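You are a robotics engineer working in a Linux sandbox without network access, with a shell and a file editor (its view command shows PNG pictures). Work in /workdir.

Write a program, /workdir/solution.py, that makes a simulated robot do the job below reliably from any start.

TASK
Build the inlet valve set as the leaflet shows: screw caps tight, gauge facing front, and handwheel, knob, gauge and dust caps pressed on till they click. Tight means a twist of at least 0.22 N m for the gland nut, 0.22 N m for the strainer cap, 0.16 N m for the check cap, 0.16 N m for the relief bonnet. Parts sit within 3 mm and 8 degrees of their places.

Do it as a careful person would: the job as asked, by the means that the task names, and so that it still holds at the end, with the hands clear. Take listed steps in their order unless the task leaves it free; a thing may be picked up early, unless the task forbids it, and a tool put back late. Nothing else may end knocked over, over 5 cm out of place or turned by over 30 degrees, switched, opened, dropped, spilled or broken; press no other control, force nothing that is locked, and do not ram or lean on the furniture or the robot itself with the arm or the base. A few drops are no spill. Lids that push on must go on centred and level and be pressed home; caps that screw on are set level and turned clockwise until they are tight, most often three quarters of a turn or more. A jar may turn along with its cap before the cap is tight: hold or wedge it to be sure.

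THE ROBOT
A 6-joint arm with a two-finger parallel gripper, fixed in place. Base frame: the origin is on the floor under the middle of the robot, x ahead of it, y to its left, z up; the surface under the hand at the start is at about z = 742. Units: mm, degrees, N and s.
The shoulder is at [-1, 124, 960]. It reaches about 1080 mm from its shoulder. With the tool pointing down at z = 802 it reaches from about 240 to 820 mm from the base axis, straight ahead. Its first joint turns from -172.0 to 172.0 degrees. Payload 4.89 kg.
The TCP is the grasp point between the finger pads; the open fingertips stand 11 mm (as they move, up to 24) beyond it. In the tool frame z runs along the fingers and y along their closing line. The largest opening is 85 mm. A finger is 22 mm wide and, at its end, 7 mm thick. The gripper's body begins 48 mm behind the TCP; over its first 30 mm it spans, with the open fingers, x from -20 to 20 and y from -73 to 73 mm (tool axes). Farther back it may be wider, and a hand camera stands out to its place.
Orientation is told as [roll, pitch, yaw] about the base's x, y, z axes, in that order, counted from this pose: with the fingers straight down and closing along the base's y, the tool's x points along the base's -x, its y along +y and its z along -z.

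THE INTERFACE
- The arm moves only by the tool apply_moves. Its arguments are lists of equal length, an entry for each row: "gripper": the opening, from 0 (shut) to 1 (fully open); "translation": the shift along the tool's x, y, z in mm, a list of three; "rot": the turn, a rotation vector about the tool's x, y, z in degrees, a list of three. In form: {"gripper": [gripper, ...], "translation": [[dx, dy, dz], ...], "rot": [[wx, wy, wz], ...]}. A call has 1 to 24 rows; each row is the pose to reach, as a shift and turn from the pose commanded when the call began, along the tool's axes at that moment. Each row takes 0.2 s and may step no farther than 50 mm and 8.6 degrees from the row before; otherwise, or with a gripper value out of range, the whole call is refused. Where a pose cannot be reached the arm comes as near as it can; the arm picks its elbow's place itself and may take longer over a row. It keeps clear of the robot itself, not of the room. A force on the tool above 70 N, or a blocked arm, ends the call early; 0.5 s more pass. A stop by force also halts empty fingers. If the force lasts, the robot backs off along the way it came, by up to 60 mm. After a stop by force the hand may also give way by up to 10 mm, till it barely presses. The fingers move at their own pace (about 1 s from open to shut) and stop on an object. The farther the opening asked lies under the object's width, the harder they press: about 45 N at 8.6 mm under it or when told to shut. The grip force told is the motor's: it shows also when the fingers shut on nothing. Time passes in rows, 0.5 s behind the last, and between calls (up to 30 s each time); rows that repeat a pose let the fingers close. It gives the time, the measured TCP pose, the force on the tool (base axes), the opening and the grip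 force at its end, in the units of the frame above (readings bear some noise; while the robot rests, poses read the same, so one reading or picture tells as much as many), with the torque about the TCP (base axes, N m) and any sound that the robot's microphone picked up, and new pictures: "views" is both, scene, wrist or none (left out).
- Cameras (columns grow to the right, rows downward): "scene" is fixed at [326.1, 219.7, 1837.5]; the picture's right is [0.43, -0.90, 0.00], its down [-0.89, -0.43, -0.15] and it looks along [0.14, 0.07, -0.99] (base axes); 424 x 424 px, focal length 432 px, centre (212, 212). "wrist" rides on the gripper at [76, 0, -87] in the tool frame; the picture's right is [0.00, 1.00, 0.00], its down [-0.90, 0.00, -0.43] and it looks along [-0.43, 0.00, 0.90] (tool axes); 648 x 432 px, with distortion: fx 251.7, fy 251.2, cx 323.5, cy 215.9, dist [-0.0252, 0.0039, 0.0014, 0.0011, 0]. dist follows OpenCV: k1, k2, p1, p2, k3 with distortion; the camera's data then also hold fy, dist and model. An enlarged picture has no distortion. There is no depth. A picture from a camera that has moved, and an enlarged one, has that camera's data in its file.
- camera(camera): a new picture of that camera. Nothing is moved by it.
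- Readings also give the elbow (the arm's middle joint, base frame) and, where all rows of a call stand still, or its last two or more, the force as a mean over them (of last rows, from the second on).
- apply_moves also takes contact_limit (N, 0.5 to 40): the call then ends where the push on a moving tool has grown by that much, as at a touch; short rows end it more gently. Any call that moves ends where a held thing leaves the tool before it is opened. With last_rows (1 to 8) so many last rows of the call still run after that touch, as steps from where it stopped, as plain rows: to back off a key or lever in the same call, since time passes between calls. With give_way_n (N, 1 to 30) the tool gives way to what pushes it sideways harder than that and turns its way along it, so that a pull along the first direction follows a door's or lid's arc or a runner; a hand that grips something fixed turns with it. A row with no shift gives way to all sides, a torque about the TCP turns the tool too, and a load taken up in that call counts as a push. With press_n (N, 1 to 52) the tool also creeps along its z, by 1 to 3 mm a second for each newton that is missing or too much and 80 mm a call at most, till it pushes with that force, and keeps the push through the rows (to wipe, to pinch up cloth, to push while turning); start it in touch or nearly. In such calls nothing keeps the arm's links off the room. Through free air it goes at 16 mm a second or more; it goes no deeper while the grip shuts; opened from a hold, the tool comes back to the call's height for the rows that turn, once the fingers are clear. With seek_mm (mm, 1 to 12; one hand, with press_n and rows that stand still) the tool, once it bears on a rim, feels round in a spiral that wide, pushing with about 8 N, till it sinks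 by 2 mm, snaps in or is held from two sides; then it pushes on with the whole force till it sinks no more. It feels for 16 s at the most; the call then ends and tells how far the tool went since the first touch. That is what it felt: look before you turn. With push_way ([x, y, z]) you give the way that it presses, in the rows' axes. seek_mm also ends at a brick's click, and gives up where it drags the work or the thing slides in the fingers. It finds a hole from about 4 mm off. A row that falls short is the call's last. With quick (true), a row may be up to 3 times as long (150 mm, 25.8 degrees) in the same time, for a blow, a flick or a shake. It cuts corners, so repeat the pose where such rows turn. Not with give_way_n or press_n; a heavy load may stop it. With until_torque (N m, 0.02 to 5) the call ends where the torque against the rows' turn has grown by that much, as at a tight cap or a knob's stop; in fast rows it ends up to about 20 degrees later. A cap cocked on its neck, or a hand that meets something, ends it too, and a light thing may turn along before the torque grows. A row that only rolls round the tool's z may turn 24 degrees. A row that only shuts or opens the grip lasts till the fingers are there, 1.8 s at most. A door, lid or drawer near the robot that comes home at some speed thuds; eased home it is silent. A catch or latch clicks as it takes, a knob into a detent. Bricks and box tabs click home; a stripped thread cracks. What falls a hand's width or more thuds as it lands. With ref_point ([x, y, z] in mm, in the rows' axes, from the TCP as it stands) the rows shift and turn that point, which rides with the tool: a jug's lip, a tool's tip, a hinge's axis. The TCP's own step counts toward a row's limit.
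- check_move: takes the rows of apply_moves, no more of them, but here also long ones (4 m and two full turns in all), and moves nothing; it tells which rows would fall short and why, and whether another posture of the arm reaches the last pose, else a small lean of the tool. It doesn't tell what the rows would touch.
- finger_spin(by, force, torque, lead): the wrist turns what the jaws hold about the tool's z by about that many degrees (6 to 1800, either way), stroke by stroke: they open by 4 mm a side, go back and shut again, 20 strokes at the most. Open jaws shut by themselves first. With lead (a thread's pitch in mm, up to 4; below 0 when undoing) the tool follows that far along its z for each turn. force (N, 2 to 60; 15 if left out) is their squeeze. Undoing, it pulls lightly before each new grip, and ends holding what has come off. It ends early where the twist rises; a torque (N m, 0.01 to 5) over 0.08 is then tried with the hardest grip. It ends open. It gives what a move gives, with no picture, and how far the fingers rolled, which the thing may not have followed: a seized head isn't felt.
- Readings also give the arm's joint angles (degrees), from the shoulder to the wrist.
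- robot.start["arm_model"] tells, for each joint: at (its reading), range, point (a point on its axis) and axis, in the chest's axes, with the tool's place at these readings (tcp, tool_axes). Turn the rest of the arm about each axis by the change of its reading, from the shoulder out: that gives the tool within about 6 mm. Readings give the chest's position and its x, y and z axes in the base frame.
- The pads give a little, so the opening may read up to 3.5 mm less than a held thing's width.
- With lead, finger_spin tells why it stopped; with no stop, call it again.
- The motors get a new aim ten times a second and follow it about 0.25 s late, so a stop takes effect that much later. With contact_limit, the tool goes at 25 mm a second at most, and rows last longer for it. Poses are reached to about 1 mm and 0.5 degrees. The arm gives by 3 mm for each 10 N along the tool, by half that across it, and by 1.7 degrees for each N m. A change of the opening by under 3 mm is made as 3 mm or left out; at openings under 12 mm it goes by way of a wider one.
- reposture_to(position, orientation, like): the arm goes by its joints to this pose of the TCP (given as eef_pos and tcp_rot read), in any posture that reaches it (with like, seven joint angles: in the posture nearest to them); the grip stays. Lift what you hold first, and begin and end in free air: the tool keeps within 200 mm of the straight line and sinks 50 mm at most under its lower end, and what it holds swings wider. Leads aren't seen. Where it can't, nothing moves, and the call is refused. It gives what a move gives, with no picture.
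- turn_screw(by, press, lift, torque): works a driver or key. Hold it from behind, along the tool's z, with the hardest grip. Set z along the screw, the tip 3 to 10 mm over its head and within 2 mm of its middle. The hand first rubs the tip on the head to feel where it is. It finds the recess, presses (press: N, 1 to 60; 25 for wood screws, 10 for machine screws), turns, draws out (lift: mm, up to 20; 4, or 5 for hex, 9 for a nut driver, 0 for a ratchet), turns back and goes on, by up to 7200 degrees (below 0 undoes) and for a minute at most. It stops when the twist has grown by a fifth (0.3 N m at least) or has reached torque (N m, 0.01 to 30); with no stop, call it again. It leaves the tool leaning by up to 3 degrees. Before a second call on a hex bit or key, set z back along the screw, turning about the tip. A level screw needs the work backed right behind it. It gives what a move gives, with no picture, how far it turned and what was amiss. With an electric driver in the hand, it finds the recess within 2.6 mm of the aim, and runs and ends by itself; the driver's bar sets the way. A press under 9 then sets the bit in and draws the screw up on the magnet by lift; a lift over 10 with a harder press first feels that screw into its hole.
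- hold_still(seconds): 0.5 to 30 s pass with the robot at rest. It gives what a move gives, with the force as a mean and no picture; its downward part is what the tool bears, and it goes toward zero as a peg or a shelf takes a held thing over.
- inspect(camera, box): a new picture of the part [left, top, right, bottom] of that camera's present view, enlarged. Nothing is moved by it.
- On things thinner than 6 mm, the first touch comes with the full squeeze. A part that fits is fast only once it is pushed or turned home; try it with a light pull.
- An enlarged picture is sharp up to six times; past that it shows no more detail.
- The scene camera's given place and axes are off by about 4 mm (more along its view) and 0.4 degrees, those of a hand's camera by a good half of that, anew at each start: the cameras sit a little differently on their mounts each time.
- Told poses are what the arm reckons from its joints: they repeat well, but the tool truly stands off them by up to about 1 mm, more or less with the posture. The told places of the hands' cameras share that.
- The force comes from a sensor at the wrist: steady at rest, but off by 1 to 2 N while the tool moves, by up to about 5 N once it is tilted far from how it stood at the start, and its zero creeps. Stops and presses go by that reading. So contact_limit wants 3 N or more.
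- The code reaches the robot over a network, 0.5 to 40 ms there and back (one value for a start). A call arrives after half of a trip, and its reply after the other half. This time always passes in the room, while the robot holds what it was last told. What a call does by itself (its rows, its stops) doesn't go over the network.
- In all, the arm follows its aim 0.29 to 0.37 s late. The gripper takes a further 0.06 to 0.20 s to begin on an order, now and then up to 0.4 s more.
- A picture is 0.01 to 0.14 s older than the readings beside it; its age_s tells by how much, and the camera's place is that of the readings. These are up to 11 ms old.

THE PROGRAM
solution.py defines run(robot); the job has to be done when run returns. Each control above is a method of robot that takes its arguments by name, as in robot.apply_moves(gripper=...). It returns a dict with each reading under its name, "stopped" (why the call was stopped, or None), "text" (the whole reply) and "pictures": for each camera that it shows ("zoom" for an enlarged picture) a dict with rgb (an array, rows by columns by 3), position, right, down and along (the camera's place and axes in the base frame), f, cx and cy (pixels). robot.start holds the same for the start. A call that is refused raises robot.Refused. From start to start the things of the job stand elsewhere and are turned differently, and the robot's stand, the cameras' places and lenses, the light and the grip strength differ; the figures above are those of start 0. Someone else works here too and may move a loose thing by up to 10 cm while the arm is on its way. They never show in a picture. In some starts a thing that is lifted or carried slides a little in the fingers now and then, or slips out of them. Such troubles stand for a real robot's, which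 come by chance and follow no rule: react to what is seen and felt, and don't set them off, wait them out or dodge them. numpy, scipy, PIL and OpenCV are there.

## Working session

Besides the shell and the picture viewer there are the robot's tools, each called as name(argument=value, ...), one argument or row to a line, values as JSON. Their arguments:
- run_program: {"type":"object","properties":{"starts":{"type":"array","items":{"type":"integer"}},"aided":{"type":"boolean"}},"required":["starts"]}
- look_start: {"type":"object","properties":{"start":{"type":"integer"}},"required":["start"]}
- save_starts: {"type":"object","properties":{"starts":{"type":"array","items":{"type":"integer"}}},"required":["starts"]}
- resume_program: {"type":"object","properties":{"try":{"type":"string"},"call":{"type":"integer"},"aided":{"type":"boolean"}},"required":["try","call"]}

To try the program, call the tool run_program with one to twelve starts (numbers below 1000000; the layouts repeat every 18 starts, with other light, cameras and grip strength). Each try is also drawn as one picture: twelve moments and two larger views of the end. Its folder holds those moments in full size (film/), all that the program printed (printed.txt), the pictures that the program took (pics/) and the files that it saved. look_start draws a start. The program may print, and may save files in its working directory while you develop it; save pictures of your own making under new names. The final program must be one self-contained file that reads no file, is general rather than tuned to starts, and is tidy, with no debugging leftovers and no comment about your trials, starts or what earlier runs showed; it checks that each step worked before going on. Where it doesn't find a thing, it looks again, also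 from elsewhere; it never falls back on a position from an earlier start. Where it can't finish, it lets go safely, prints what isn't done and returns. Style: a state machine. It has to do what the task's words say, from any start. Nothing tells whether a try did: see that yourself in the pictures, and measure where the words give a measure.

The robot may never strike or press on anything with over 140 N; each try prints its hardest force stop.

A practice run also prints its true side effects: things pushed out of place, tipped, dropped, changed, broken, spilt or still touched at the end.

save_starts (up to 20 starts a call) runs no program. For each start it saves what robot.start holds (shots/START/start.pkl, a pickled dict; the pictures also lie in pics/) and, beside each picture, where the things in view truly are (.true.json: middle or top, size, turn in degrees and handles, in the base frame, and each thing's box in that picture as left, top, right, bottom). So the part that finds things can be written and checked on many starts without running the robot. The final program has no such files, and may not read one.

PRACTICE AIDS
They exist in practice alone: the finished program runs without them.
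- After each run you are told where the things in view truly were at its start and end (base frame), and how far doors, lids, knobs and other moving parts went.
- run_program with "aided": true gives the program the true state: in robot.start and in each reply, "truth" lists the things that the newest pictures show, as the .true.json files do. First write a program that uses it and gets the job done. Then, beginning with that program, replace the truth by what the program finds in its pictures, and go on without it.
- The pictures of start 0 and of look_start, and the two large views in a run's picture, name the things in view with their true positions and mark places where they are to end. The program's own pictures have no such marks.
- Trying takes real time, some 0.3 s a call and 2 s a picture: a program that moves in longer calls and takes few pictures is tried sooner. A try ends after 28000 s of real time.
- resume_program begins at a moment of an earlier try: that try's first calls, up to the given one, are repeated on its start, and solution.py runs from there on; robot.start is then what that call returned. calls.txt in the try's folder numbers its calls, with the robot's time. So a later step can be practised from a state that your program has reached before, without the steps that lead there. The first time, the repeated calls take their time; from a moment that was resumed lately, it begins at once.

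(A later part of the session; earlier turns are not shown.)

```bash
cd /workdir && ls -la . src dev && cat src/a_geom.py src/b_shape.py src/c_parts.py
```

```text
.:
total 76
drwxr-xr-x  9 agent agent  4096 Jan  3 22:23 .
drwxr-xr-x 22 root  root   4096 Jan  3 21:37 ..
drwxr-xr-x  2 agent agent  4096 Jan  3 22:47 __pycache__
drwxr-xr-x  2 agent agent  4096 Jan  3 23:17 dev
drwxr-xr-x  2 agent agent  4096 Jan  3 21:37 pics
-rwxr-xr-x  1 agent agent   123 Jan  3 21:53 py
drwxr-xr-x 23 agent agent  4096 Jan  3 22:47 runs
drwxr-xr-x 20 agent agent  4096 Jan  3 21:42 shots
-rwxr-xr-x  1 agent agent   203 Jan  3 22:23 show
-rw-r--r--  1 agent agent 30660 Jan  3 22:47 solution.py
drwxr-xr-x  2 agent agent  4096 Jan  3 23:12 src
drwxr-xr-x  3 agent agent  4096 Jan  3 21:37 start0

dev:
total 88
drwxr-xr-x 2 agent agent  4096 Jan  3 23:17 .
drwxr-xr-x 9 agent agent  4096 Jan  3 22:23 ..
-rw-r--r-- 1 agent agent  2737 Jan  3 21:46 base.py
-rw-r--r-- 1 agent agent  4349 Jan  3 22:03 exp1.py
-rw-r--r-- 1 agent agent  5336 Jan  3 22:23 exp2.py
-rw-r--r-- 1 agent agent  2751 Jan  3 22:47 exp3.py
-rw-r--r-- 1 agent agent  4311 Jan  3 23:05 lib.py
-rw-r--r-- 1 agent agent   606 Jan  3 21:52 mosaic.py
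-rw-r--r-- 1 agent agent 33608 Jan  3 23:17 poses.pkl
-rw-r--r-- 1 agent agent  1502 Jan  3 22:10 proxy.py
-rw-r--r-- 1 agent agent  1514 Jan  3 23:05 t_find.py

src:
total 80
drwxr-xr-x 2 agent agent  4096 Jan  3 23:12 .
drwxr-xr-x 9 agent agent  4096 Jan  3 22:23 ..
-rw-r--r-- 1 agent agent  2658 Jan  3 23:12 a_geom.py
-rw-r--r-- 1 agent agent  6279 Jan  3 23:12 b_shape.py
-rw-r--r-- 1 agent agent  6150 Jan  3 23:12 c_parts.py
-rw-r--r-- 1 agent agent  8348 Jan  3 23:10 d_view.py
-rw-r--r-- 1 agent agent 14229 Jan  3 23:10 e_find.py
-rw-r--r-- 1 agent agent  8535 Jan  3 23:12 f_arm.py
-rw-r--r-- 1 agent agent  9333 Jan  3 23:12 g_plan.py
"""Builds the inlet valve set as its leaflet shows.

The job is a state machine (class Job, at the end of this file). It finds the board, calibrates
the wrist camera on the valve body and surveys the loose parts. Then it goes through the leaflet's
steps: locate a part, stand it up if need be, pick it, measure it in the fingers, fit it, verify it.
Lengths are in mm, angles in degrees, forces in N and torques in N m.
"""
import functools
import itertools
from dataclasses import dataclass, replace

import cv2
import numpy as np
from scipy import ndimage
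from scipy.spatial.transform import Rotation

# ---------------------------------------------------------------------------------- geometry

X, Y, Z = np.eye(3)
DOWN = np.diag([-1.0, 1.0, -1.0])


def unit(vector):
    vector = np.asarray(vector, float)
    return vector / np.maximum(np.linalg.norm(vector, axis=-1, keepdims=True), 1e-9)


def length(vector):
    return np.linalg.norm(vector, axis=-1)


def turn(rotvec):
    """The matrix of a rotation vector."""
    return cv2.Rodrigues(np.radians(np.asarray(rotvec, float)))[0]


def rotvec(matrix):
    return Rotation.from_matrix(matrix).as_rotvec(degrees=True)


def angle_between(a, b):
    return np.degrees(np.arctan2(length(np.cross(a, b)), np.dot(a, b)))


def swing(a, b):
    """The least rotation that takes direction a to direction b."""
    return turn(unit(np.cross(a, b) + 1e-9 * X) * angle_between(a, b))


def heading(vector):
    return np.degrees(np.arctan2(vector[1], vector[0]))


def wrap(angle):
    return (angle + 180.0) % 360.0 - 180.0


class Pose:
    """A rigid transform: place p and axes R."""

    def __init__(self, p=(0, 0, 0), R=None):
        self.p = np.array(p, float)
        self.R = np.eye(3) if R is None else np.array(R, float)

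    def __matmul__(self, other):
        return Pose(self(other.p), self.R @ other.R)

    def __call__(self, points):
        return np.asarray(points, float) @ self.R.T + self.p

    @property
    def axis(self):
        return self.R[:, 2]

    def inverse(self):
        return Pose(-self.p @ self.R, self.R.T)

    def local(self, points):
        return (np.asarray(points, float) - self.p) @ self.R

    def shifted(self, offset):
        return Pose(self.p + offset, self.R)

    def turned(self, rotation, pivot):
        return Pose(pivot + rotation @ (self.p - pivot), rotation @ self.R)

    def nudged(self, change):
        """This pose shifted by change[:3] and turned by change[3:], in its own axes."""
        return self @ Pose(change[:3], turn(change[3:]))


def corners(low, high):
    return np.array(list(itertools.product(*zip(low, high))), float)


# ------------------------------------------------------------------------------------ shapes

RING = np.array([turn(angle * Z) @ X for angle in range(0, 360, 18)])


class Solid:
    """A body of revolution, given by its closed profile of (radius, height) corners."""

    CELL = 0.1

    def __init__(self, profile, pose=None):
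        self.profile = np.array(profile, float)
        self.pose = pose or Pose()
        self.low = self.profile[:, 1].min() - 1
        self.radius, self.top = self.profile.max(0)
        cells = np.round((self.profile - [0, self.low]) / self.CELL).astype(np.int32)
        section = cv2.fillPoly(np.zeros(cells.max(0)[::-1] + 10, np.uint8), [cells], 1)
        self.section = cv2.erode(section, np.ones((5, 5), np.uint8)) > 0

    def contains(self, points):
        """Which of the points (in the solid's own axes) lie in the material."""
        rows = np.clip((points[..., 2] - self.low) / self.CELL + 0.5, 0, self.section.shape[0] - 1)
        columns = np.minimum(np.hypot(points[..., 0], points[..., 1]) / self.CELL + 0.5, self.section.shape[1] - 1)
        return self.section[rows.astype(int), columns.astype(int)]

    def encloses(self, points):
        """Which of the points lie within the solid's outer skin."""
        points = self.pose.local(points)
        radii, heights = self.profile[:self.profile[:, 1].argmax() + 1].T
        return length(points[:, :2]) < np.interp(points[:, 2], heights, radii, left=0, right=0)

    def hides(self, points, eye):
        """Which of the points this solid hides from the eye."""
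        points, eye = self.pose.local(points), self.pose.local(eye)
        rays = unit(eye - points)
        middle = (self.low + self.top) / 2 * Z
        bound = np.hypot(self.radius, self.top - middle[2])
        nearest = ((middle - points) * rays).sum(1)
        near = (length(points + nearest[:, None] * rays - middle) < bound) & (nearest > -bound)
        steps = np.maximum(nearest[near, None] - bound, 0) + np.arange(0.6, 2 * bound, 1.2)
        hidden = np.zeros(len(points), bool)
        hidden[near] = self.contains(points[near, None] + steps[..., None] * rays[near, None]).any(1)
        return hidden

    def edges(self, eye, spacing):
        """Points and tangents on the rims, and on the outline as seen from the eye."""
        eye = self.pose.local(eye)
        points, tangents = [], []
        for (r, z), (next_r, next_z) in zip(self.profile, np.roll(self.profile, -1, 0)):
            if r > 0:
                around = np.linspace(0, 2 * np.pi, int(2 * np.pi * r / spacing) + 4, endpoint=False)
                cos, sin = np.cos(around), np.sin(around)
                points.append(np.column_stack([r * cos, r * sin, np.full_like(cos, z)]))
                tangents.append(np.column_stack([-sin, cos, 0 * cos]))
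            if next_z - z < 2.4 or r == 0:
                continue
            grazing = (r + (eye[2] - z) * (next_r - r) / (next_z - z)) / max(np.hypot(*eye[:2]), 1e-6)
            for side in (-1, 1) if abs(grazing) < 0.9 else ():
                around = np.arctan2(eye[1], eye[0]) + side * np.arccos(grazing)
                outward = np.array([np.cos(around), np.sin(around), 0])
                start, end = r * outward + z * Z, next_r * outward + next_z * Z
                count = int(length(np.cross(end - start, unit(eye))) / spacing * 1.5) + 1
                points.append(start + (np.arange(count)[:, None] + 0.5) / count * (end - start))
                tangents.append(np.tile(unit(end - start), (count, 1)))
        return self.pose(np.vstack(points)), np.vstack(tangents) @ self.pose.R.T

    def hulls(self):
        """Convex sets of points that together fill the solid's outline."""
        return [self.pose(np.vstack([r * RING + z * Z, next_r * RING + next_z * Z]))
                for (r, z), (next_r, next_z) in zip(self.profile, self.profile[1:]) if next_z > z and r > 0]


class Shape:
    """A thing made of solids. If it is patterned, changes of brightness say little about its edges."""

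    def __init__(self, *solids, patterned=False):
        self.solids, self.patterned = solids, patterned
        self.hulls = [hull for solid in solids for hull in solid.hulls()]
        self.skin = np.vstack(self.hulls)
        self.height = self.skin[:, 2].max()
        self.radius = length(self.skin[:, :2]).max()
        self.middle = self.height / 2 * Z
        self.bound = length(self.skin - self.middle).max()
        self.round = len(solids) == 1
        self.bore = solids[0].profile[:, 0].min() * RING

    def hides(self, points, eye):
        return np.any([solid.hides(points, eye) for solid in self.solids], 0)

    def edges(self, eye, spacing):
        """Points and tangents on the edges that show from the eye."""
        points, tangents = map(np.vstack, zip(*(solid.edges(eye, spacing) for solid in self.solids)))
        seen = ~self.hides(points, eye)
        return points[seen], tangents[seen]

    def waists(self):
        """The stretches that jaws can take: lowest and highest point, width, and the direction of closing."""
        if not self.round:
            dial = self.solids[-1]
            centre = dial.pose.p[2]
            return [(centre - 15, centre + 15, 2 * dial.top, Y), (centre - 4, centre + 4, 2 * dial.radius, X)]
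        profile = self.solids[0].profile
        return [(z, next_z, r + next_r, Y) for (r, z), (next_r, next_z) in zip(profile, profile[1:])
                if next_z - z > min(7, self.height / 2) and abs(next_r - r) < 0.6]

    def sides(self):
        """The tilts of the axis at which the shape can lie on its side."""
        outline = cv2.convexHull(np.float32(self.skin[:, 1:]))[:, 0]
        spans = np.roll(outline, -1, 0) - outline
        tilts = wrap(-np.degrees(np.arctan2(spans[:, 1], spans[:, 0])))
        return [tilt for tilt, span in zip(tilts, length(spans))
                if 70 < abs(tilt) < 115 and span > 0.2 * self.height and (tilt > 0 or not self.round)]

    def resting(self, axes, spot):
        """The pose with these axes that rests on a level surface, with its middle over the spot."""
        return Pose(spot - [*(axes @ self.middle)[:2], (self.skin @ axes[2]).min()], axes)


def lathe(*profile, **looks):
    return Shape(Solid(profile), **looks)


# ------------------------------------------------------------------- the kit and the leaflet

PORTS = {name: np.array([66.0 * k, 0, 0]) for k, name in enumerate(("stop", "filter", "check", "relief", "gauge"), -2)}
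NIPPLES = {"inlet": np.array([-99.0, -46, 0]), "drain": np.array([99.0, -46, 0])}
SITES = {**PORTS, **NIPPLES}
PORT_TOP = 66.0
PORT = lathe((20.6, 49), (20.1, 50.3), (15.5, 50.3), (16.2, 52.3), (16.2, 64.3), (14.7, 66), (12.2, 66),
             (10.9, 64.5), (10.9, 46))
NIPPLE = lathe((14.3, 34), (14.1, 42.5), (10.3, 42.5), (10.4, 54.5), (8.9, 56), (6.7, 56), (6.7, 42.5))
BODY = Shape(*(Solid((PORT if name in PORTS else NIPPLE).solids[0].profile, Pose(at)) for name, at in SITES.items()))


def tube(inner, outer, height, chamfer, **looks):
    return lathe((inner + chamfer, 0), (outer - chamfer, 0), (outer, chamfer), (outer, height - chamfer),
                 (outer - chamfer, height), (inner + chamfer, height), (inner, height - chamfer), (inner, chamfer),
                 **looks)


def plunger(height):
    return lathe((0, 0), (9.2, 0), (10.35, 2), (10.35, 10), (4, 10), (4, height - 2), (2.8, height), (0, height))


def screw_cap(*crown):
    return lathe((17, 0), (19.7, 0), *crown)


SHAPES = dict(
    bush=tube(4.9, 10.3, 16, 1.1),
    basket=lathe((0, 0), (9.3, 0), (10.35, 1.1), (10.35, 32.9), (9.3, 34), (8.2, 34), (8.2, 2), (0, 2)),
    poppet=plunger(34), piston=plunger(52),
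    spindle=lathe((0, 0), (2.8, 0), (4.2, 2), (4.2, 8), (9.2, 8), (10.2, 9.2), (10.2, 20), (4.9, 20), (4.9, 43.8),
                  (3.4, 44.2), (3.4, 50.6), (2.6, 52), (0, 52)),
    seal=lathe((11, 0), (15.8, 0), (15.8, 4.7), (11, 4.7)),
    cspring=lathe((4.5, 0), (6.7, 0), (6.7, 27.5), (4.5, 27.5), patterned=True),
    rspring=tube(4.3, 8.1, 32.8, 1.3, patterned=True),
    collar=tube(4.85, 10, 8.1, 0.7),
    nut=screw_cap((19.9, 27.2), (18.9, 28.4), (5.6, 28.4), (5.4, 26), (17, 24)),
    scap=screw_cap((19.7, 22.2), (15.2, 22.4), (15.2, 33.8), (14, 36.7), (0, 36.7),
                   (0, 34), (12, 34), (12, 19), (17, 19)),
    ccap=screw_cap((19.8, 17.4), (13.1, 17.6), (13.1, 35.4), (12, 38), (0, 38), (0, 35), (10, 35), (10, 14), (17, 14)),
    bonnet=screw_cap((19.7, 18.5), (15, 18.7), (15, 53.2), (14, 54.5), (4.7, 54.5), (4.7, 61.9), (3.2, 63.5),
                     (0, 63.5), (0, 50), (11, 50), (11, 14), (17, 14)),
    wheel=lathe((4, 0), (20.6, 0), (21, 8.8), (0, 14), (0, 9), (4, 9)),
    knob=lathe((4, 0), (16.6, 0), (17, 9.8), (14.5, 15.7), (0, 16), (0, 9), (4, 9)),
    gauge=Shape(Solid([(0, 0), (9, 0), (10.3, 1.5), (10.3, 16), (15.2, 16), (15.2, 21), (14.2, 23), (6, 23),
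                       (6, 32), (0, 32)]),
                Solid([(0, -11.2), (23.2, -11.2), (25, -9.5), (25, 9.7), (22.2, 11), (0, 11)],
                      Pose([0, 0, 56], turn(90 * X)))),
    dust=lathe((11, 0), (13.2, 0), (13.2, 17), (12.2, 18), (0, 18), (0, 15), (11, 15)),
)

# Hues as redness and yellowness (see View.tones), from how they show in glare to how they show in shade.
WOOD, TABLE, PLATE = ((0.16, 0.26), (0.25, 0.55)), ((-0.14, -0.02), (-0.07, 0.09)), ((-0.04, -0.03), (-0.02, 0.01))
GREY, BRASS = ((0.01, -0.02), (0.06, 0.14)), ((0.09, 0.4), (0.33, 1.45))
ORANGE, YELLOW = ((0.27, 0.42), (0.7, 1.6)), ((0.07, 0.55), (0.25, 2.0))
GREEN, BLUE, RED = ((-0.26, 0.05), (-0.9, 0.2)), ((-0.2, -0.36), (-0.67, -1.3)), ((0.25, 0.13), (1.4, 0.8))
USUAL_WOOD = np.array([0.2, 0.35])
# The range of a grey part's log brightness against the wood.
WHITE, STEEL, BLACK, ANY_SHADE = (0.4, 9), (-0.15, 0.9), (-9, 0), (-9, 9)


@dataclass(eq=False)
class Part:
    """A part of the kit, with its place in the leaflet and what is known of it so far."""

    name: str
    shape: Shape
    hues: tuple
    site: str
    seat: float  # height of its foot over the board once it is fitted
    tip: float  # height of the fingertips over its foot when it is taken from above
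    onto: str = None  # the part that it has to be centred on, if that isn't the body
    torque: float = 0.0  # the twist at which it is tight, if it screws on
    clicks: bool = False
    reversible: bool = False
    shade: tuple = ANY_SHADE
    stands: bool = True  # whether it can safely be stood on the bench
    pose: Pose = None
    fastened: bool = False
    done: bool = False
    setbacks: int = 0


def leaflet():
    """The parts in the order in which the leaflet fits them."""
    S = SHAPES
    return [
        Part("seat bush", S["bush"], (GREY,), "stop", 48, 10, reversible=True, shade=WHITE),
        Part("strainer basket", S["basket"], (GREY,), "filter", 48, 22, shade=STEEL),
        Part("check poppet", S["poppet"], (GREY,), "check", 48, 21, shade=WHITE),
        Part("relief piston", S["piston"], (ORANGE,), "relief", 48, 32),
        Part("tap spindle", S["spindle"], (BRASS,), "stop", 56, 28, stands=False),
        Part("filter seal", S["seal"], (GREEN,), "filter", 66, 1, "strainer basket", reversible=True),
        Part("gauge seal", S["seal"], (GREEN,), "gauge", 66, 1, reversible=True),
        Part("check spring", S["cspring"], (GREY,), "check", 58, 13, "check poppet", reversible=True, shade=STEEL),
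        Part("relief spring", S["rspring"], (YELLOW,), "relief", 58, 16, "relief piston", reversible=True),
        Part("spring collar", S["collar"], (BRASS,), "relief", 91, 1.5, "relief piston", reversible=True),
        Part("gland nut", S["nut"], (BRASS,), "stop", 51.3, 11, torque=0.22),
        Part("strainer cap", S["scap"], (GREY,), "filter", 51.3, 24, torque=0.22, shade=BLACK),
        Part("check cap", S["ccap"], (GREY,), "check", 51.3, 21, torque=0.16, shade=STEEL),
        Part("relief bonnet", S["bonnet"], (BRASS,), "relief", 51.3, 30, torque=0.16),
        Part("handwheel", S["wheel"], (BLUE,), "stop", 99, 1.5, "gland nut", clicks=True),
        Part("test knob", S["knob"], (RED,), "relief", 105.5, 2, "relief bonnet", clicks=True),
        Part("pressure gauge", S["gauge"], (GREY, BRASS), "gauge", 55.2, 48, clicks=True),
        Part("blue dust cap", S["dust"], (BLUE,), "inlet", 42.7, 5, clicks=True),
        Part("red dust cap", S["dust"], (RED,), "drain", 42.7, 5, clicks=True),
    ]
```

```bash
cd /workdir && cat src/d_view.py src/e_find.py
```

```text
# ----------------------------------------------------------------------- pictures and fitting


def fingertip(gap):
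    """How far the fingertips stand beyond the TCP at an opening: they swing on links."""
    return np.sqrt(57.5 ** 2 - (gap / 2 - 5.5) ** 2) - 33.3


def finger_boxes(gap):
    """The fingers and their links as boxes (low and high corner) in the tool's axes."""
    half, tip = gap / 2, fingertip(gap)
    boxes = [((-11, half, tip - 38), (11, half + 7.5, tip)),
             ((-11, half + 2, tip - 38), (11, half + 12, tip - 18)),
             ((-14, half + 1, tip - 50), (14, half + 21, tip - 32)),
             ((-20, 0.6 * half, -80), (20, max(half + 31, 62), tip - 50))]
    mirror = np.array([1, -1, 1])
    return [np.sort(np.array(box) * side, 0) for box in boxes for side in (1, mirror)]


def tool_pose(reply):
    return Pose(reply["eef_pos"], Rotation.from_euler("xyz", reply["tcp_rot"], degrees=True).as_matrix() @ DOWN)


class View:
    """A picture with its camera's pose and lens, and the hand as it stood in it."""

    def __init__(self, picture, mount=np.zeros(6), tool=None, gap=85.0):
        axes = np.column_stack([picture["right"], picture["down"], picture["along"]])
        self.told = Pose(picture["position"], Rotation.from_matrix(axes).as_matrix())
        self.pose = self.told.nudged(mount)
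        self.focal = np.array([picture["f"], picture.get("fy", picture["f"])])
        self.centre = np.array([picture["cx"], picture["cy"]]) - 0.5
        self.radial = picture["dist"][:2] if "dist" in picture else None
        self.rgb, self.tool, self.gap = picture["rgb"], tool, gap
        self.size = np.array(self.rgb.shape[1::-1])
        self.blurred = {}

    def tones(self, blur):
        """Log brightness, redness and yellowness; the last two hardly change in shadows."""
        if blur not in self.blurred:
            red, green, blue = cv2.split(np.log(cv2.GaussianBlur(self.rgb.astype(np.float32), (0, 0), blur) + 6))
            self.blurred[blur] = cv2.merge([(red + green + blue) / 3, red - green, (red + green) / 2 - blue])
        return self.blurred[blur]

    def hues(self, cast):
        """Redness and yellowness without the camera's colour cast, as one index for each pixel."""
        steps = np.uint16(np.clip((self.tones(0.8)[..., 1:] - np.float32(cast)) * 50 + 128.5, 0, 255))
        return steps[..., 0] * 256 + steps[..., 1]

    def project(self, points, pose=None):
        local = (pose or self.pose).local(points)
        flat = local[..., :2] / np.maximum(local[..., 2:], 1.0)
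        if self.radial is not None:
            square = np.minimum((flat ** 2).sum(-1, keepdims=True), 4.0)
            flat = flat * (1 + self.radial[0] * square + self.radial[1] * square ** 2)
        return flat * self.focal + self.centre

    def scale(self, point):
        """Pixels for each mm at a point."""
        return self.focal[0] / max(self.pose.local(point)[2], 1.0)

    def blur(self, point):
        """The smoothing that suits edges at a point."""
        return 1.3 if self.scale(point) > 5 else 0.8

    def sees(self, points, margin=3):
        """Which of the points are in the picture and not behind a finger."""
        pixels = self.project(points)
        seen = ((pixels > margin) & (pixels < self.size - 1 - margin)).all(-1)
        if self.tool is not None:
            eye = self.tool.local(self.pose.p)
            rays = self.tool.local(points[seen]) - eye + 1e-9
            free = np.ones(len(rays), bool)
            for low, high in finger_boxes(self.gap):
                ends = (low - 0.7 - eye) / rays, (high + 0.7 - eye) / rays
                enter, leave = np.minimum(*ends).max(1), np.maximum(*ends).min(1)
                free &= (enter > leave) | (enter > 1) | (leave < 0)
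            seen[seen] = free
        return seen


def sample(image, pixels):
    pixels = np.float32(pixels)
    return cv2.remap(image, pixels[..., 0], pixels[..., 1], cv2.INTER_LINEAR, borderMode=cv2.BORDER_REPLICATE)


class Trace:
    """The edges of a posed shape in one view, with the picture's edges found across each of their points."""

    def __init__(self, view, shape, pose, reach, covers=()):
        self.view = view
        self.scale = view.scale(pose(shape.middle))
        points, tangents = shape.edges(pose.local(view.pose.p), max(0.9, 3.5 / self.scale))
        seen = view.sees(pose(points))
        for cover, place in covers:
            seen &= ~cover.hides(place.local(pose(points)), place.local(view.pose.p))
        self.points = points[seen]
        if not seen.any():
            return
        self.pixels = view.project(pose(self.points))
        along = unit(view.project(pose(self.points + 0.1 * tangents[seen])) - self.pixels)
        self.normals = along[:, ::-1] * [1, -1]
        half = int(reach * self.scale) + 3
        across = np.arange(-half - 1, half + 2)
        line = self.pixels[:, None] + across[:, None] * self.normals[:, None]
        blur = view.blur(pose.p)
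        tones = sum(sample(view.tones(blur), line + k * blur * along[:, None]) for k in (-1.5, 0, 1.5)) / 3
        emphasis = np.float32([0.1, 1.5, 1.1] if shape.patterned else [1, 1.6, 1.3])
        slope = length((tones[:, 2:] - tones[:, :-2]) * emphasis) * blur
        before, peak, after = slope[:, :-2], slope[:, 1:-1], slope[:, 2:]
        self.strength = ((peak > before) & (peak >= after)) * peak ** 2 / (peak ** 2 + 0.08 ** 2)
        self.offsets = across[2:-2] + np.clip((after - before) / (2 * (2 * peak - before - after) + 1e-9), -1, 1)

    def match(self, moved, width):
        """For points moved across by some pixels: the offset of the edge near each, and how firm it is."""
        width = np.hypot(width * self.scale, 0.6)
        weights = self.strength * np.exp(-0.5 * ((self.offsets - moved[:, None]) / width) ** 2)
        total = weights.sum(1) + 1e-9
        return (weights * self.offsets).sum(1) / total, np.minimum(total, 1.0)


def align(shape, views, place, slack, widths, covers=(), camera=None):
    """Finds the change, each entry within about its slack, that lays the shape's edges on those in the views.

    place(change) gives the shape's pose and camera(change, view) that of a camera. The edges are
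    sought within each of the widths in turn. Returns the change and the share of edges found.
    """
    slack = np.asarray(slack, float)
    free = np.diag(slack)[slack > 0]
    amount = np.zeros(len(free))
    share = 0.0
    for width in widths:
        change = amount @ free
        for view in views if camera else ():
            view.pose = camera(change, view)
        traces = [Trace(view, shape, place(change), 3 * width, covers) for view in views]
        traces = [trace for trace in traces if len(trace.points) > 5]
        if not traces:
            return change, 0.0
        trials = [(trial, place(trial)) for trial in change + 1e-3 * free]
        slopes = []
        for trace in traces:
            pixels = [trace.view.project(pose(trace.points), camera and camera(trial, trace.view))
                      for trial, pose in trials]
            slopes.append(1e3 * ((np.array(pixels) - trace.pixels) * trace.normals).sum(2).T)
        step = np.zeros(len(free))
        for narrowing in np.linspace(1.0, 0.6, 8):
            normal, target, found = np.eye(len(free)), -amount, []
            for trace, slope in zip(traces, slopes):
                offsets, firmness = trace.match(slope @ step, width * narrowing)
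                weights = firmness / (9 * ((width * trace.scale) ** 2 + 0.4))
                normal = normal + slope.T @ (slope * weights[:, None])
                target = target + slope.T @ (weights * offsets)
                found.append(firmness)
            step = np.linalg.solve(normal, target)
        amount = amount + step
        share = np.concatenate(found).mean()
    return amount @ free, share


def fit(shape, views, pose, slack, widths=(1.5, 0.8, 0.4, 0.2), axes=np.eye(3), covers=()):
    """Refines a pose; slack limits its shifts along and turns about the axes. Also gives the share of edges found."""
    pivot = pose(shape.middle)

    def place(change):
        return pose.turned(turn(axes @ change[3:]), pivot).shifted(axes @ change[:3])

    change, share = align(shape, views, place, slack, widths, covers)
    return place(change), share


# ----------------------------------------------------------------------------- finding things

# The board's frame has x to the right along the board, y away from the robot and z = 0 on its top.
BOARD = np.array([[-380.0, -70], [380, 260]])
BOARD_THICKNESS = 12.0
BENCH_HEIGHT = 750.0
WORK_AREA = np.array([[-490.0, -228], [560, 280]])
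BODY_ON_BOARD = Pose([0, 155, 0])
BODY_PLATE = (-164, 93, 164, 193, 5)  # blocks are given as left, front, right, back, height
BODY_BLOCKS = [(-150, 137, 150, 173, 41), (-108, 109, -90, 140, 32), (90, 109, 108, 140, 32)]
BLOCKS = [
    (*BOARD.ravel(), 0), BODY_PLATE, *BODY_BLOCKS,
    *((x, y, x + 29, y + 8, 8) for x in (-172, 143) for y in (84, 194)),  # the stops at the plate's corners
    *((x, y, x + 8, y + 29, 8) for x in (-173, 165) for y in (84, 173)),
    *((-340, 268 + y, 340, 520, 1.9 * y + 10) for y in range(0, 140, 10)),  # the leaning leaflet
    (440, 0, 720, 520, 90),  # the laundry
    (-700, -420, -545, 520, 2000),  # the wall
]
HOLDERS = [  # x, y, radius, height
    (-100, 0, 12.5, 9), (100, 0, 12.5, 9), (205, 150, 7.5, 9), (345, 150, 15, 16),
    (-205, 150, 4, 10), (205, 75, 4, 10), (-275, 75, 9.5, 8), (205, 0, 15.5, 4),
]


def block(sides):
    return corners((*sides[:2], 0), sides[2:])


def disc(radius):
    return np.uint8(length(grid((-radius, -radius), (radius, radius), 1)) < radius + 0.5)


def grid(low, high, step):
    return np.stack(np.meshgrid(*(np.arange(a, b + 1e-6, step) for a, b in zip(low, high)), indexing="ij"), -1)


def within(points, low, high):
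    return ((points >= low) & (points <= high)).all(-1)


class Terrain:
    """The heights of everything on the bench, in 1 mm cells of the board's frame."""

    LOW, HIGH = np.array([-700, -420]), np.array([720, 520])

    def __init__(self, board, things):
        self.board = board
        self.heights = np.full(self.HIGH - self.LOW, -BOARD_THICKNESS, np.float32)
        for sides in BLOCKS:
            self.stamp(block(sides))
        for x, y, radius, height in HOLDERS:
            self.stamp(Solid([(radius, 0), (radius, height)], Pose([x, y, 0])).hulls()[0])
        for shape, pose in things:
            for hull in shape.hulls:
                self.stamp(board.local(pose(hull)))
        self.grown = {0: self.heights}

    def stamp(self, points):
        cells = np.int32(np.round(np.clip(points[:, :2], self.LOW, self.HIGH - 1) - self.LOW))
        low, high = cells.min(0), cells.max(0) + 1
        patch = self.heights[low[0]:high[0], low[1]:high[1]]
        raised = cv2.fillConvexPoly(patch.copy(), cv2.convexHull((cells - low)[:, ::-1]), float(points[:, 2].max()))
        np.maximum(patch, raised, out=patch)

    def height(self, points, margin=0):
        """The z of the highest thing within the margin of each point."""
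        if margin not in self.grown:
            self.grown[margin] = cv2.dilate(self.heights, disc(margin))
        cells = np.int32(np.round(np.clip(self.board.local(points)[..., :2], self.LOW, self.HIGH - 1) - self.LOW))
        return self.grown[margin][cells[..., 0], cells[..., 1]] + self.board.p[2]

    def lift(self, points, margin=0):
        """How far the points have to rise to be above all that is within the margin of them."""
        return (self.height(points, margin) - points[:, 2]).max()

    def clearance(self, points):
        """How far the points are clear of things at their sides; below 0 if they run into something."""
        clear = -1
        for margin in (0, 2, 4, 7, 12):
            if self.lift(points, margin) > 0:
                break
            clear = margin
        return clear

    def hides(self, points, eye):
        rays = points[:, None] + np.arange(20, 170, 5)[:, None] * unit(eye - points)[:, None]
        return (self.height(rays) > rays[..., 2]).any(1)


def find_board(views, step=5.0):
    """The pose of the wooden rectangle that best matches the views, and how well it does (up to 1)."""
    cells = grid((-500, -1200, BENCH_HEIGHT), (1400, 1200, BENCH_HEIGHT), step)[:, :, 0]
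    wood = np.zeros(cells.shape[:2], np.float32)
    for view in views:
        redness, seen = sample(view.tones(1.0), view.project(cells))[..., 1], view.sees(cells)
        middling, high = np.percentile(view.tones(1.0)[..., 1], (40, 96))
        wood = np.maximum(wood, np.float32(seen * np.clip(3 * (redness - middling) / (high - middling) - 0.7, 0, 1)))
    half = (BOARD[1] - BOARD[0]) / 2
    patch = grid((-460, -460, 0), (460, 460, 0), step)[:, :, 0]

    def match(yaw):
        axes = turn(yaw * Z)
        outside = (np.abs(patch @ axes)[..., :2] - half).max(-1)
        template = np.float32(np.clip(-outside / step, -1, 1) * (outside < 40))
        scores = cv2.filter2D(wood, -1, template, borderType=cv2.BORDER_CONSTANT) / (outside < 0).sum()
        middle = cells[np.unravel_index(scores.argmax(), scores.shape)]
        if axes[:, 1] @ middle < 0:
            axes = turn(180 * Z) @ axes
        return scores.max(), yaw, Pose(middle - axes[:, :2] @ BOARD.mean(0), axes)

    rough = max(map(match, np.arange(0, 180, 6.0)))[1]
    score, _, pose = max(map(match, rough + np.arange(-4, 4.1, 0.5)))
    return pose, score


@functools.cache
def likeness_table(part_hues):
    """How much each hue (see View.hues) speaks for a part, before the bench, the body's plate and the body."""
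    hues = grid((-2.56, -2.56), (2.54, 2.54), 0.02).reshape(-1, 2)

    def distance(hue):
        span = np.subtract(hue[1], hue[0])
        return length(hues - hue[0] - np.clip((hues - hue[0]) @ span / (span @ span), 0, 1)[:, None] * span)

    own = np.min([distance(hue) for hue in part_hues], 0)
    bench = np.minimum(distance(WOOD), distance(TABLE)).clip(0, 0.15 + 0.08 * length(part_hues).max())
    other = np.minimum(bench, [bench, distance(PLATE), distance(BRASS)])
    return np.float32(np.clip(0.45 + 1.5 * (other - own) / (other + own + 0.02), 0, 1))


def best_first(scored):
    return sorted(scored, key=lambda entry: -entry[0])


def silhouette(outlines, size):
    mask = np.zeros((size, size), np.uint8)
    for outline in outlines:
        cv2.fillConvexPoly(mask, cv2.convexHull(np.int32(16 * outline)), 1, shift=4)
    return mask


class Patch:
    """The square of a view round a point, resampled at some pixels for each mm."""

    def __init__(self, view, point, half, density):
        self.view, self.density = view, density
        self.size = 2 * int(half * density) + 1
        self.step = view.scale(point) / density
        self.origin = view.project(point) - self.size // 2 * self.step

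    def cut(self, image):
        return sample(image, self.origin + self.step * np.indices((self.size, self.size)).T)

    def project(self, points):
        return (self.view.project(points) - self.origin) / self.step

    def masks(self, shape, pose):
        """Where the shape shows, and the band round that."""
        inside = silhouette(self.project(pose(shape.hulls)), self.size)
        if shape.bore.any():
            top, foot = (silhouette([self.project(pose(shape.bore + z * Z))], self.size) for z in (shape.height, 0))
            inside -= inside & top & foot
        return inside > 0, cv2.dilate(inside, disc(int(3.4 * self.density))) > inside


class Finder:
    """Finds parts in a set of views by their colour, their silhouette and their edges."""

    def __init__(self, views, terrain, cast):
        self.views, self.terrain, self.cast = views, terrain, cast
        self.covers = [(terrain, Pose())]
        self.maps = {}

    def likeness(self, view, part):
        """For each pixel of a view: how much its hue speaks for the part."""
        if (view, part.hues) not in self.maps:
            board, backdrop = self.terrain.board, np.zeros(view.rgb.shape[:2], np.uint8)
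            brass = [*BODY_ON_BOARD(BODY.hulls), *map(block, BODY_BLOCKS)]
            for label, hull in [(1, block(BODY_PLATE))] + [(2, hull) for hull in brass]:
                if view.pose.local(board(hull))[:, 2].min() > 10:
                    cv2.fillConvexPoly(backdrop, cv2.convexHull(np.int32(view.project(board(hull)))), label)
            self.maps[view, part.hues] = likeness_table(part.hues)[backdrop, view.hues(self.cast)]
        return self.maps[view, part.hues]

    def witnesses(self, point):
        """The nearest views that show a point."""
        around = point + 9 * np.vstack([np.eye(3), -np.eye(3)[:2]])
        views = [view for view in self.views
                 if view.sees(around, 15).all() and self.terrain.hides(around, view.pose.p).mean() < 0.5]
        return sorted(views, key=lambda view: length(view.pose.p - point))[:3]

    def spots(self, part):
        """The spots on the bench over which the part's colour shows."""
        board = self.terrain.board
        ground = board(grid((*WORK_AREA[0], 0), (*WORK_AREA[1], 0), 4)[:, :, 0])
        ground[..., 2] = self.terrain.height(ground)
        peak = np.zeros(ground.shape[:2])
        for height in (4, 0.7 * part.shape.height):
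            points = ground + height * Z
            seen = np.array([view.sees(points) for view in self.views])
            alike = [sample(self.likeness(view, part), view.project(points)) for view in self.views]
            alike = (seen * alike).sum(0) / np.maximum(seen.sum(0), 1.5)
            peak = np.maximum(peak, ndimage.gaussian_filter(alike, 1.4) - ndimage.gaussian_filter(alike, 7))
        peak *= ground[..., 2] < board.p[2] + 45
        best = (peak == ndimage.maximum_filter(peak, 7)) & (peak > 0.12)
        return ground[best][np.argsort(-peak[best])][:36]

    def guesses(self, part, spot):
        """Scored poses near a spot in which the part's silhouette covers its colour best."""
        shape = part.shape
        shifts = grid((-24, -24, -16), (24, 24, 12), 2)[:, :, ::2].reshape(-1, 3)
        centre = spot + shape.middle / 2
        frames = []
        for view in self.witnesses(centre):
            small, large = (Patch(view, centre, 1.3 * shape.bound + extra, 0.6) for extra in (6, 42))
            frames.append((small, large.cut(self.likeness(view, part)),
                           large.project(centre + shifts)[None] - small.size // 2))
        found = []
        for tilt in [0, *shape.sides()] + [180] * (not part.reversible):
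            yaws = [0] if shape.round and tilt % 180 == 0 else range(0, 180 if part.reversible else 360, 15)
            best = []
            for yaw in yaws:
                pose = shape.resting(self.terrain.board.R @ turn(yaw * Z) @ turn(tilt * X), spot)
                scores = -0.004 * np.abs(shifts[:, 2])
                for small, alike, offsets in frames:
                    inside, band = small.masks(shape, pose)
                    template = np.float32(inside / max(inside.sum(), 1) - band / max(band.sum(), 1))
                    scores = scores + sample(cv2.matchTemplate(alike, template, cv2.TM_CCORR), offsets)[0] / len(frames)
                best.append((scores.max(), pose.shifted(shifts[scores.argmax()])))
            scores = np.array([score for score, _ in best])
            found += [best[k] for k in np.flatnonzero(scores == ndimage.maximum_filter(scores, 7, mode="wrap"))]
        return best_first(found)[:4]

    def refine(self, part, guess, views):
        """Lays a guess on the edges, at rest as guessed or else leaning on something, and rates it."""
        level, _ = fit(part.shape, views, guess, [3, 3, 3, 0, 0, 8], (2, 1, 0.5, 0.25), covers=self.covers)
        leaning, _ = fit(part.shape, views, guess, [3, 3, 3, 8, 8, 8], (2, 1.3, 0.8, 0.5, 0.25), covers=self.covers)
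        doubt = 0.02 if abs(guess.axis[2]) < 0.9 else 0.1 + 0.2 * (angle_between(leaning.axis, level.axis) < 8)
        return best_first([(self.rate(part, level, views), level), (self.rate(part, leaning, views) - doubt, leaning)])[0]

    def rate(self, part, pose, views):
        return np.mean([self.mark(part, pose, view) for view in views])

    def mark(self, part, pose, view):
        """How well the part in this pose explains a view: about 2 if it is there, and about 1 or less if not."""
        shape = part.shape
        trace = Trace(view, shape, pose, 1.0, self.covers)
        if len(trace.points) <= 5:
            return 0.0
        share = trace.match(np.zeros(len(trace.points)), 0.3)[1].mean()

        patch = Patch(view, pose(shape.middle), 1.2 * shape.bound + 6, 2.0)
        inside, band = patch.masks(shape, pose)
        alike, tones = patch.cut(self.likeness(view, part)), patch.cut(view.tones(view.blur(pose.p)))
        contrast = alike[inside].mean() - alike[band].mean()

        slope = np.hypot(*map(length, np.gradient(tones, axis=(0, 1))))
        edges = slope ** 4 / (slope ** 4 + 0.08 ** 4) * cv2.dilate(np.uint8(inside), disc(3))
        drawn = np.zeros(inside.shape, np.uint8)
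        drawn[tuple(np.int32(np.clip(patch.project(pose(trace.points)) + 0.5, 0, patch.size - 1)).T[::-1])] = 1
        explained = (edges * cv2.dilate(drawn, disc(2))).sum() / (edges.sum() + 1)

        shades = tones[..., 0] - (tones[band, :2].sum(1).mean() - self.cast[0] - USUAL_WOOD[0])
        amiss = abs(shades[inside].mean() - np.clip(shades[inside].mean(), *part.shade))
        if not shape.round:
            dial = pose @ shape.solids[-1].pose
            facing = np.sign(dial.local(view.pose.p)[2])
            whiteness = np.median(sample(shades, patch.project(dial(12 * RING + 11 * facing * Z))[None]))
            amiss -= facing * np.clip(whiteness - 0.1, -0.2, 0.2)
        return share + contrast + 0.5 * explained - amiss

    def candidates(self, part, spots, expected=()):
        """Rated poses of the part, from the expected ones and from guesses near the spots; the best come first."""
        guesses = []
        for score, pose in best_first(guess for spot in spots for guess in self.guesses(part, spot)):
            if score > 0.25 and not any(length(pose.p - old.p) + 20 * np.abs(pose.R - old.R).max() < 6 for old in guesses):
                guesses.append(pose)
        found = []
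        for guess in [*expected, *guesses[:12]]:
            views = self.witnesses(guess(part.shape.middle))
            if views:
                found.append(self.refine(part, guess, views))
        return best_first(found)
```

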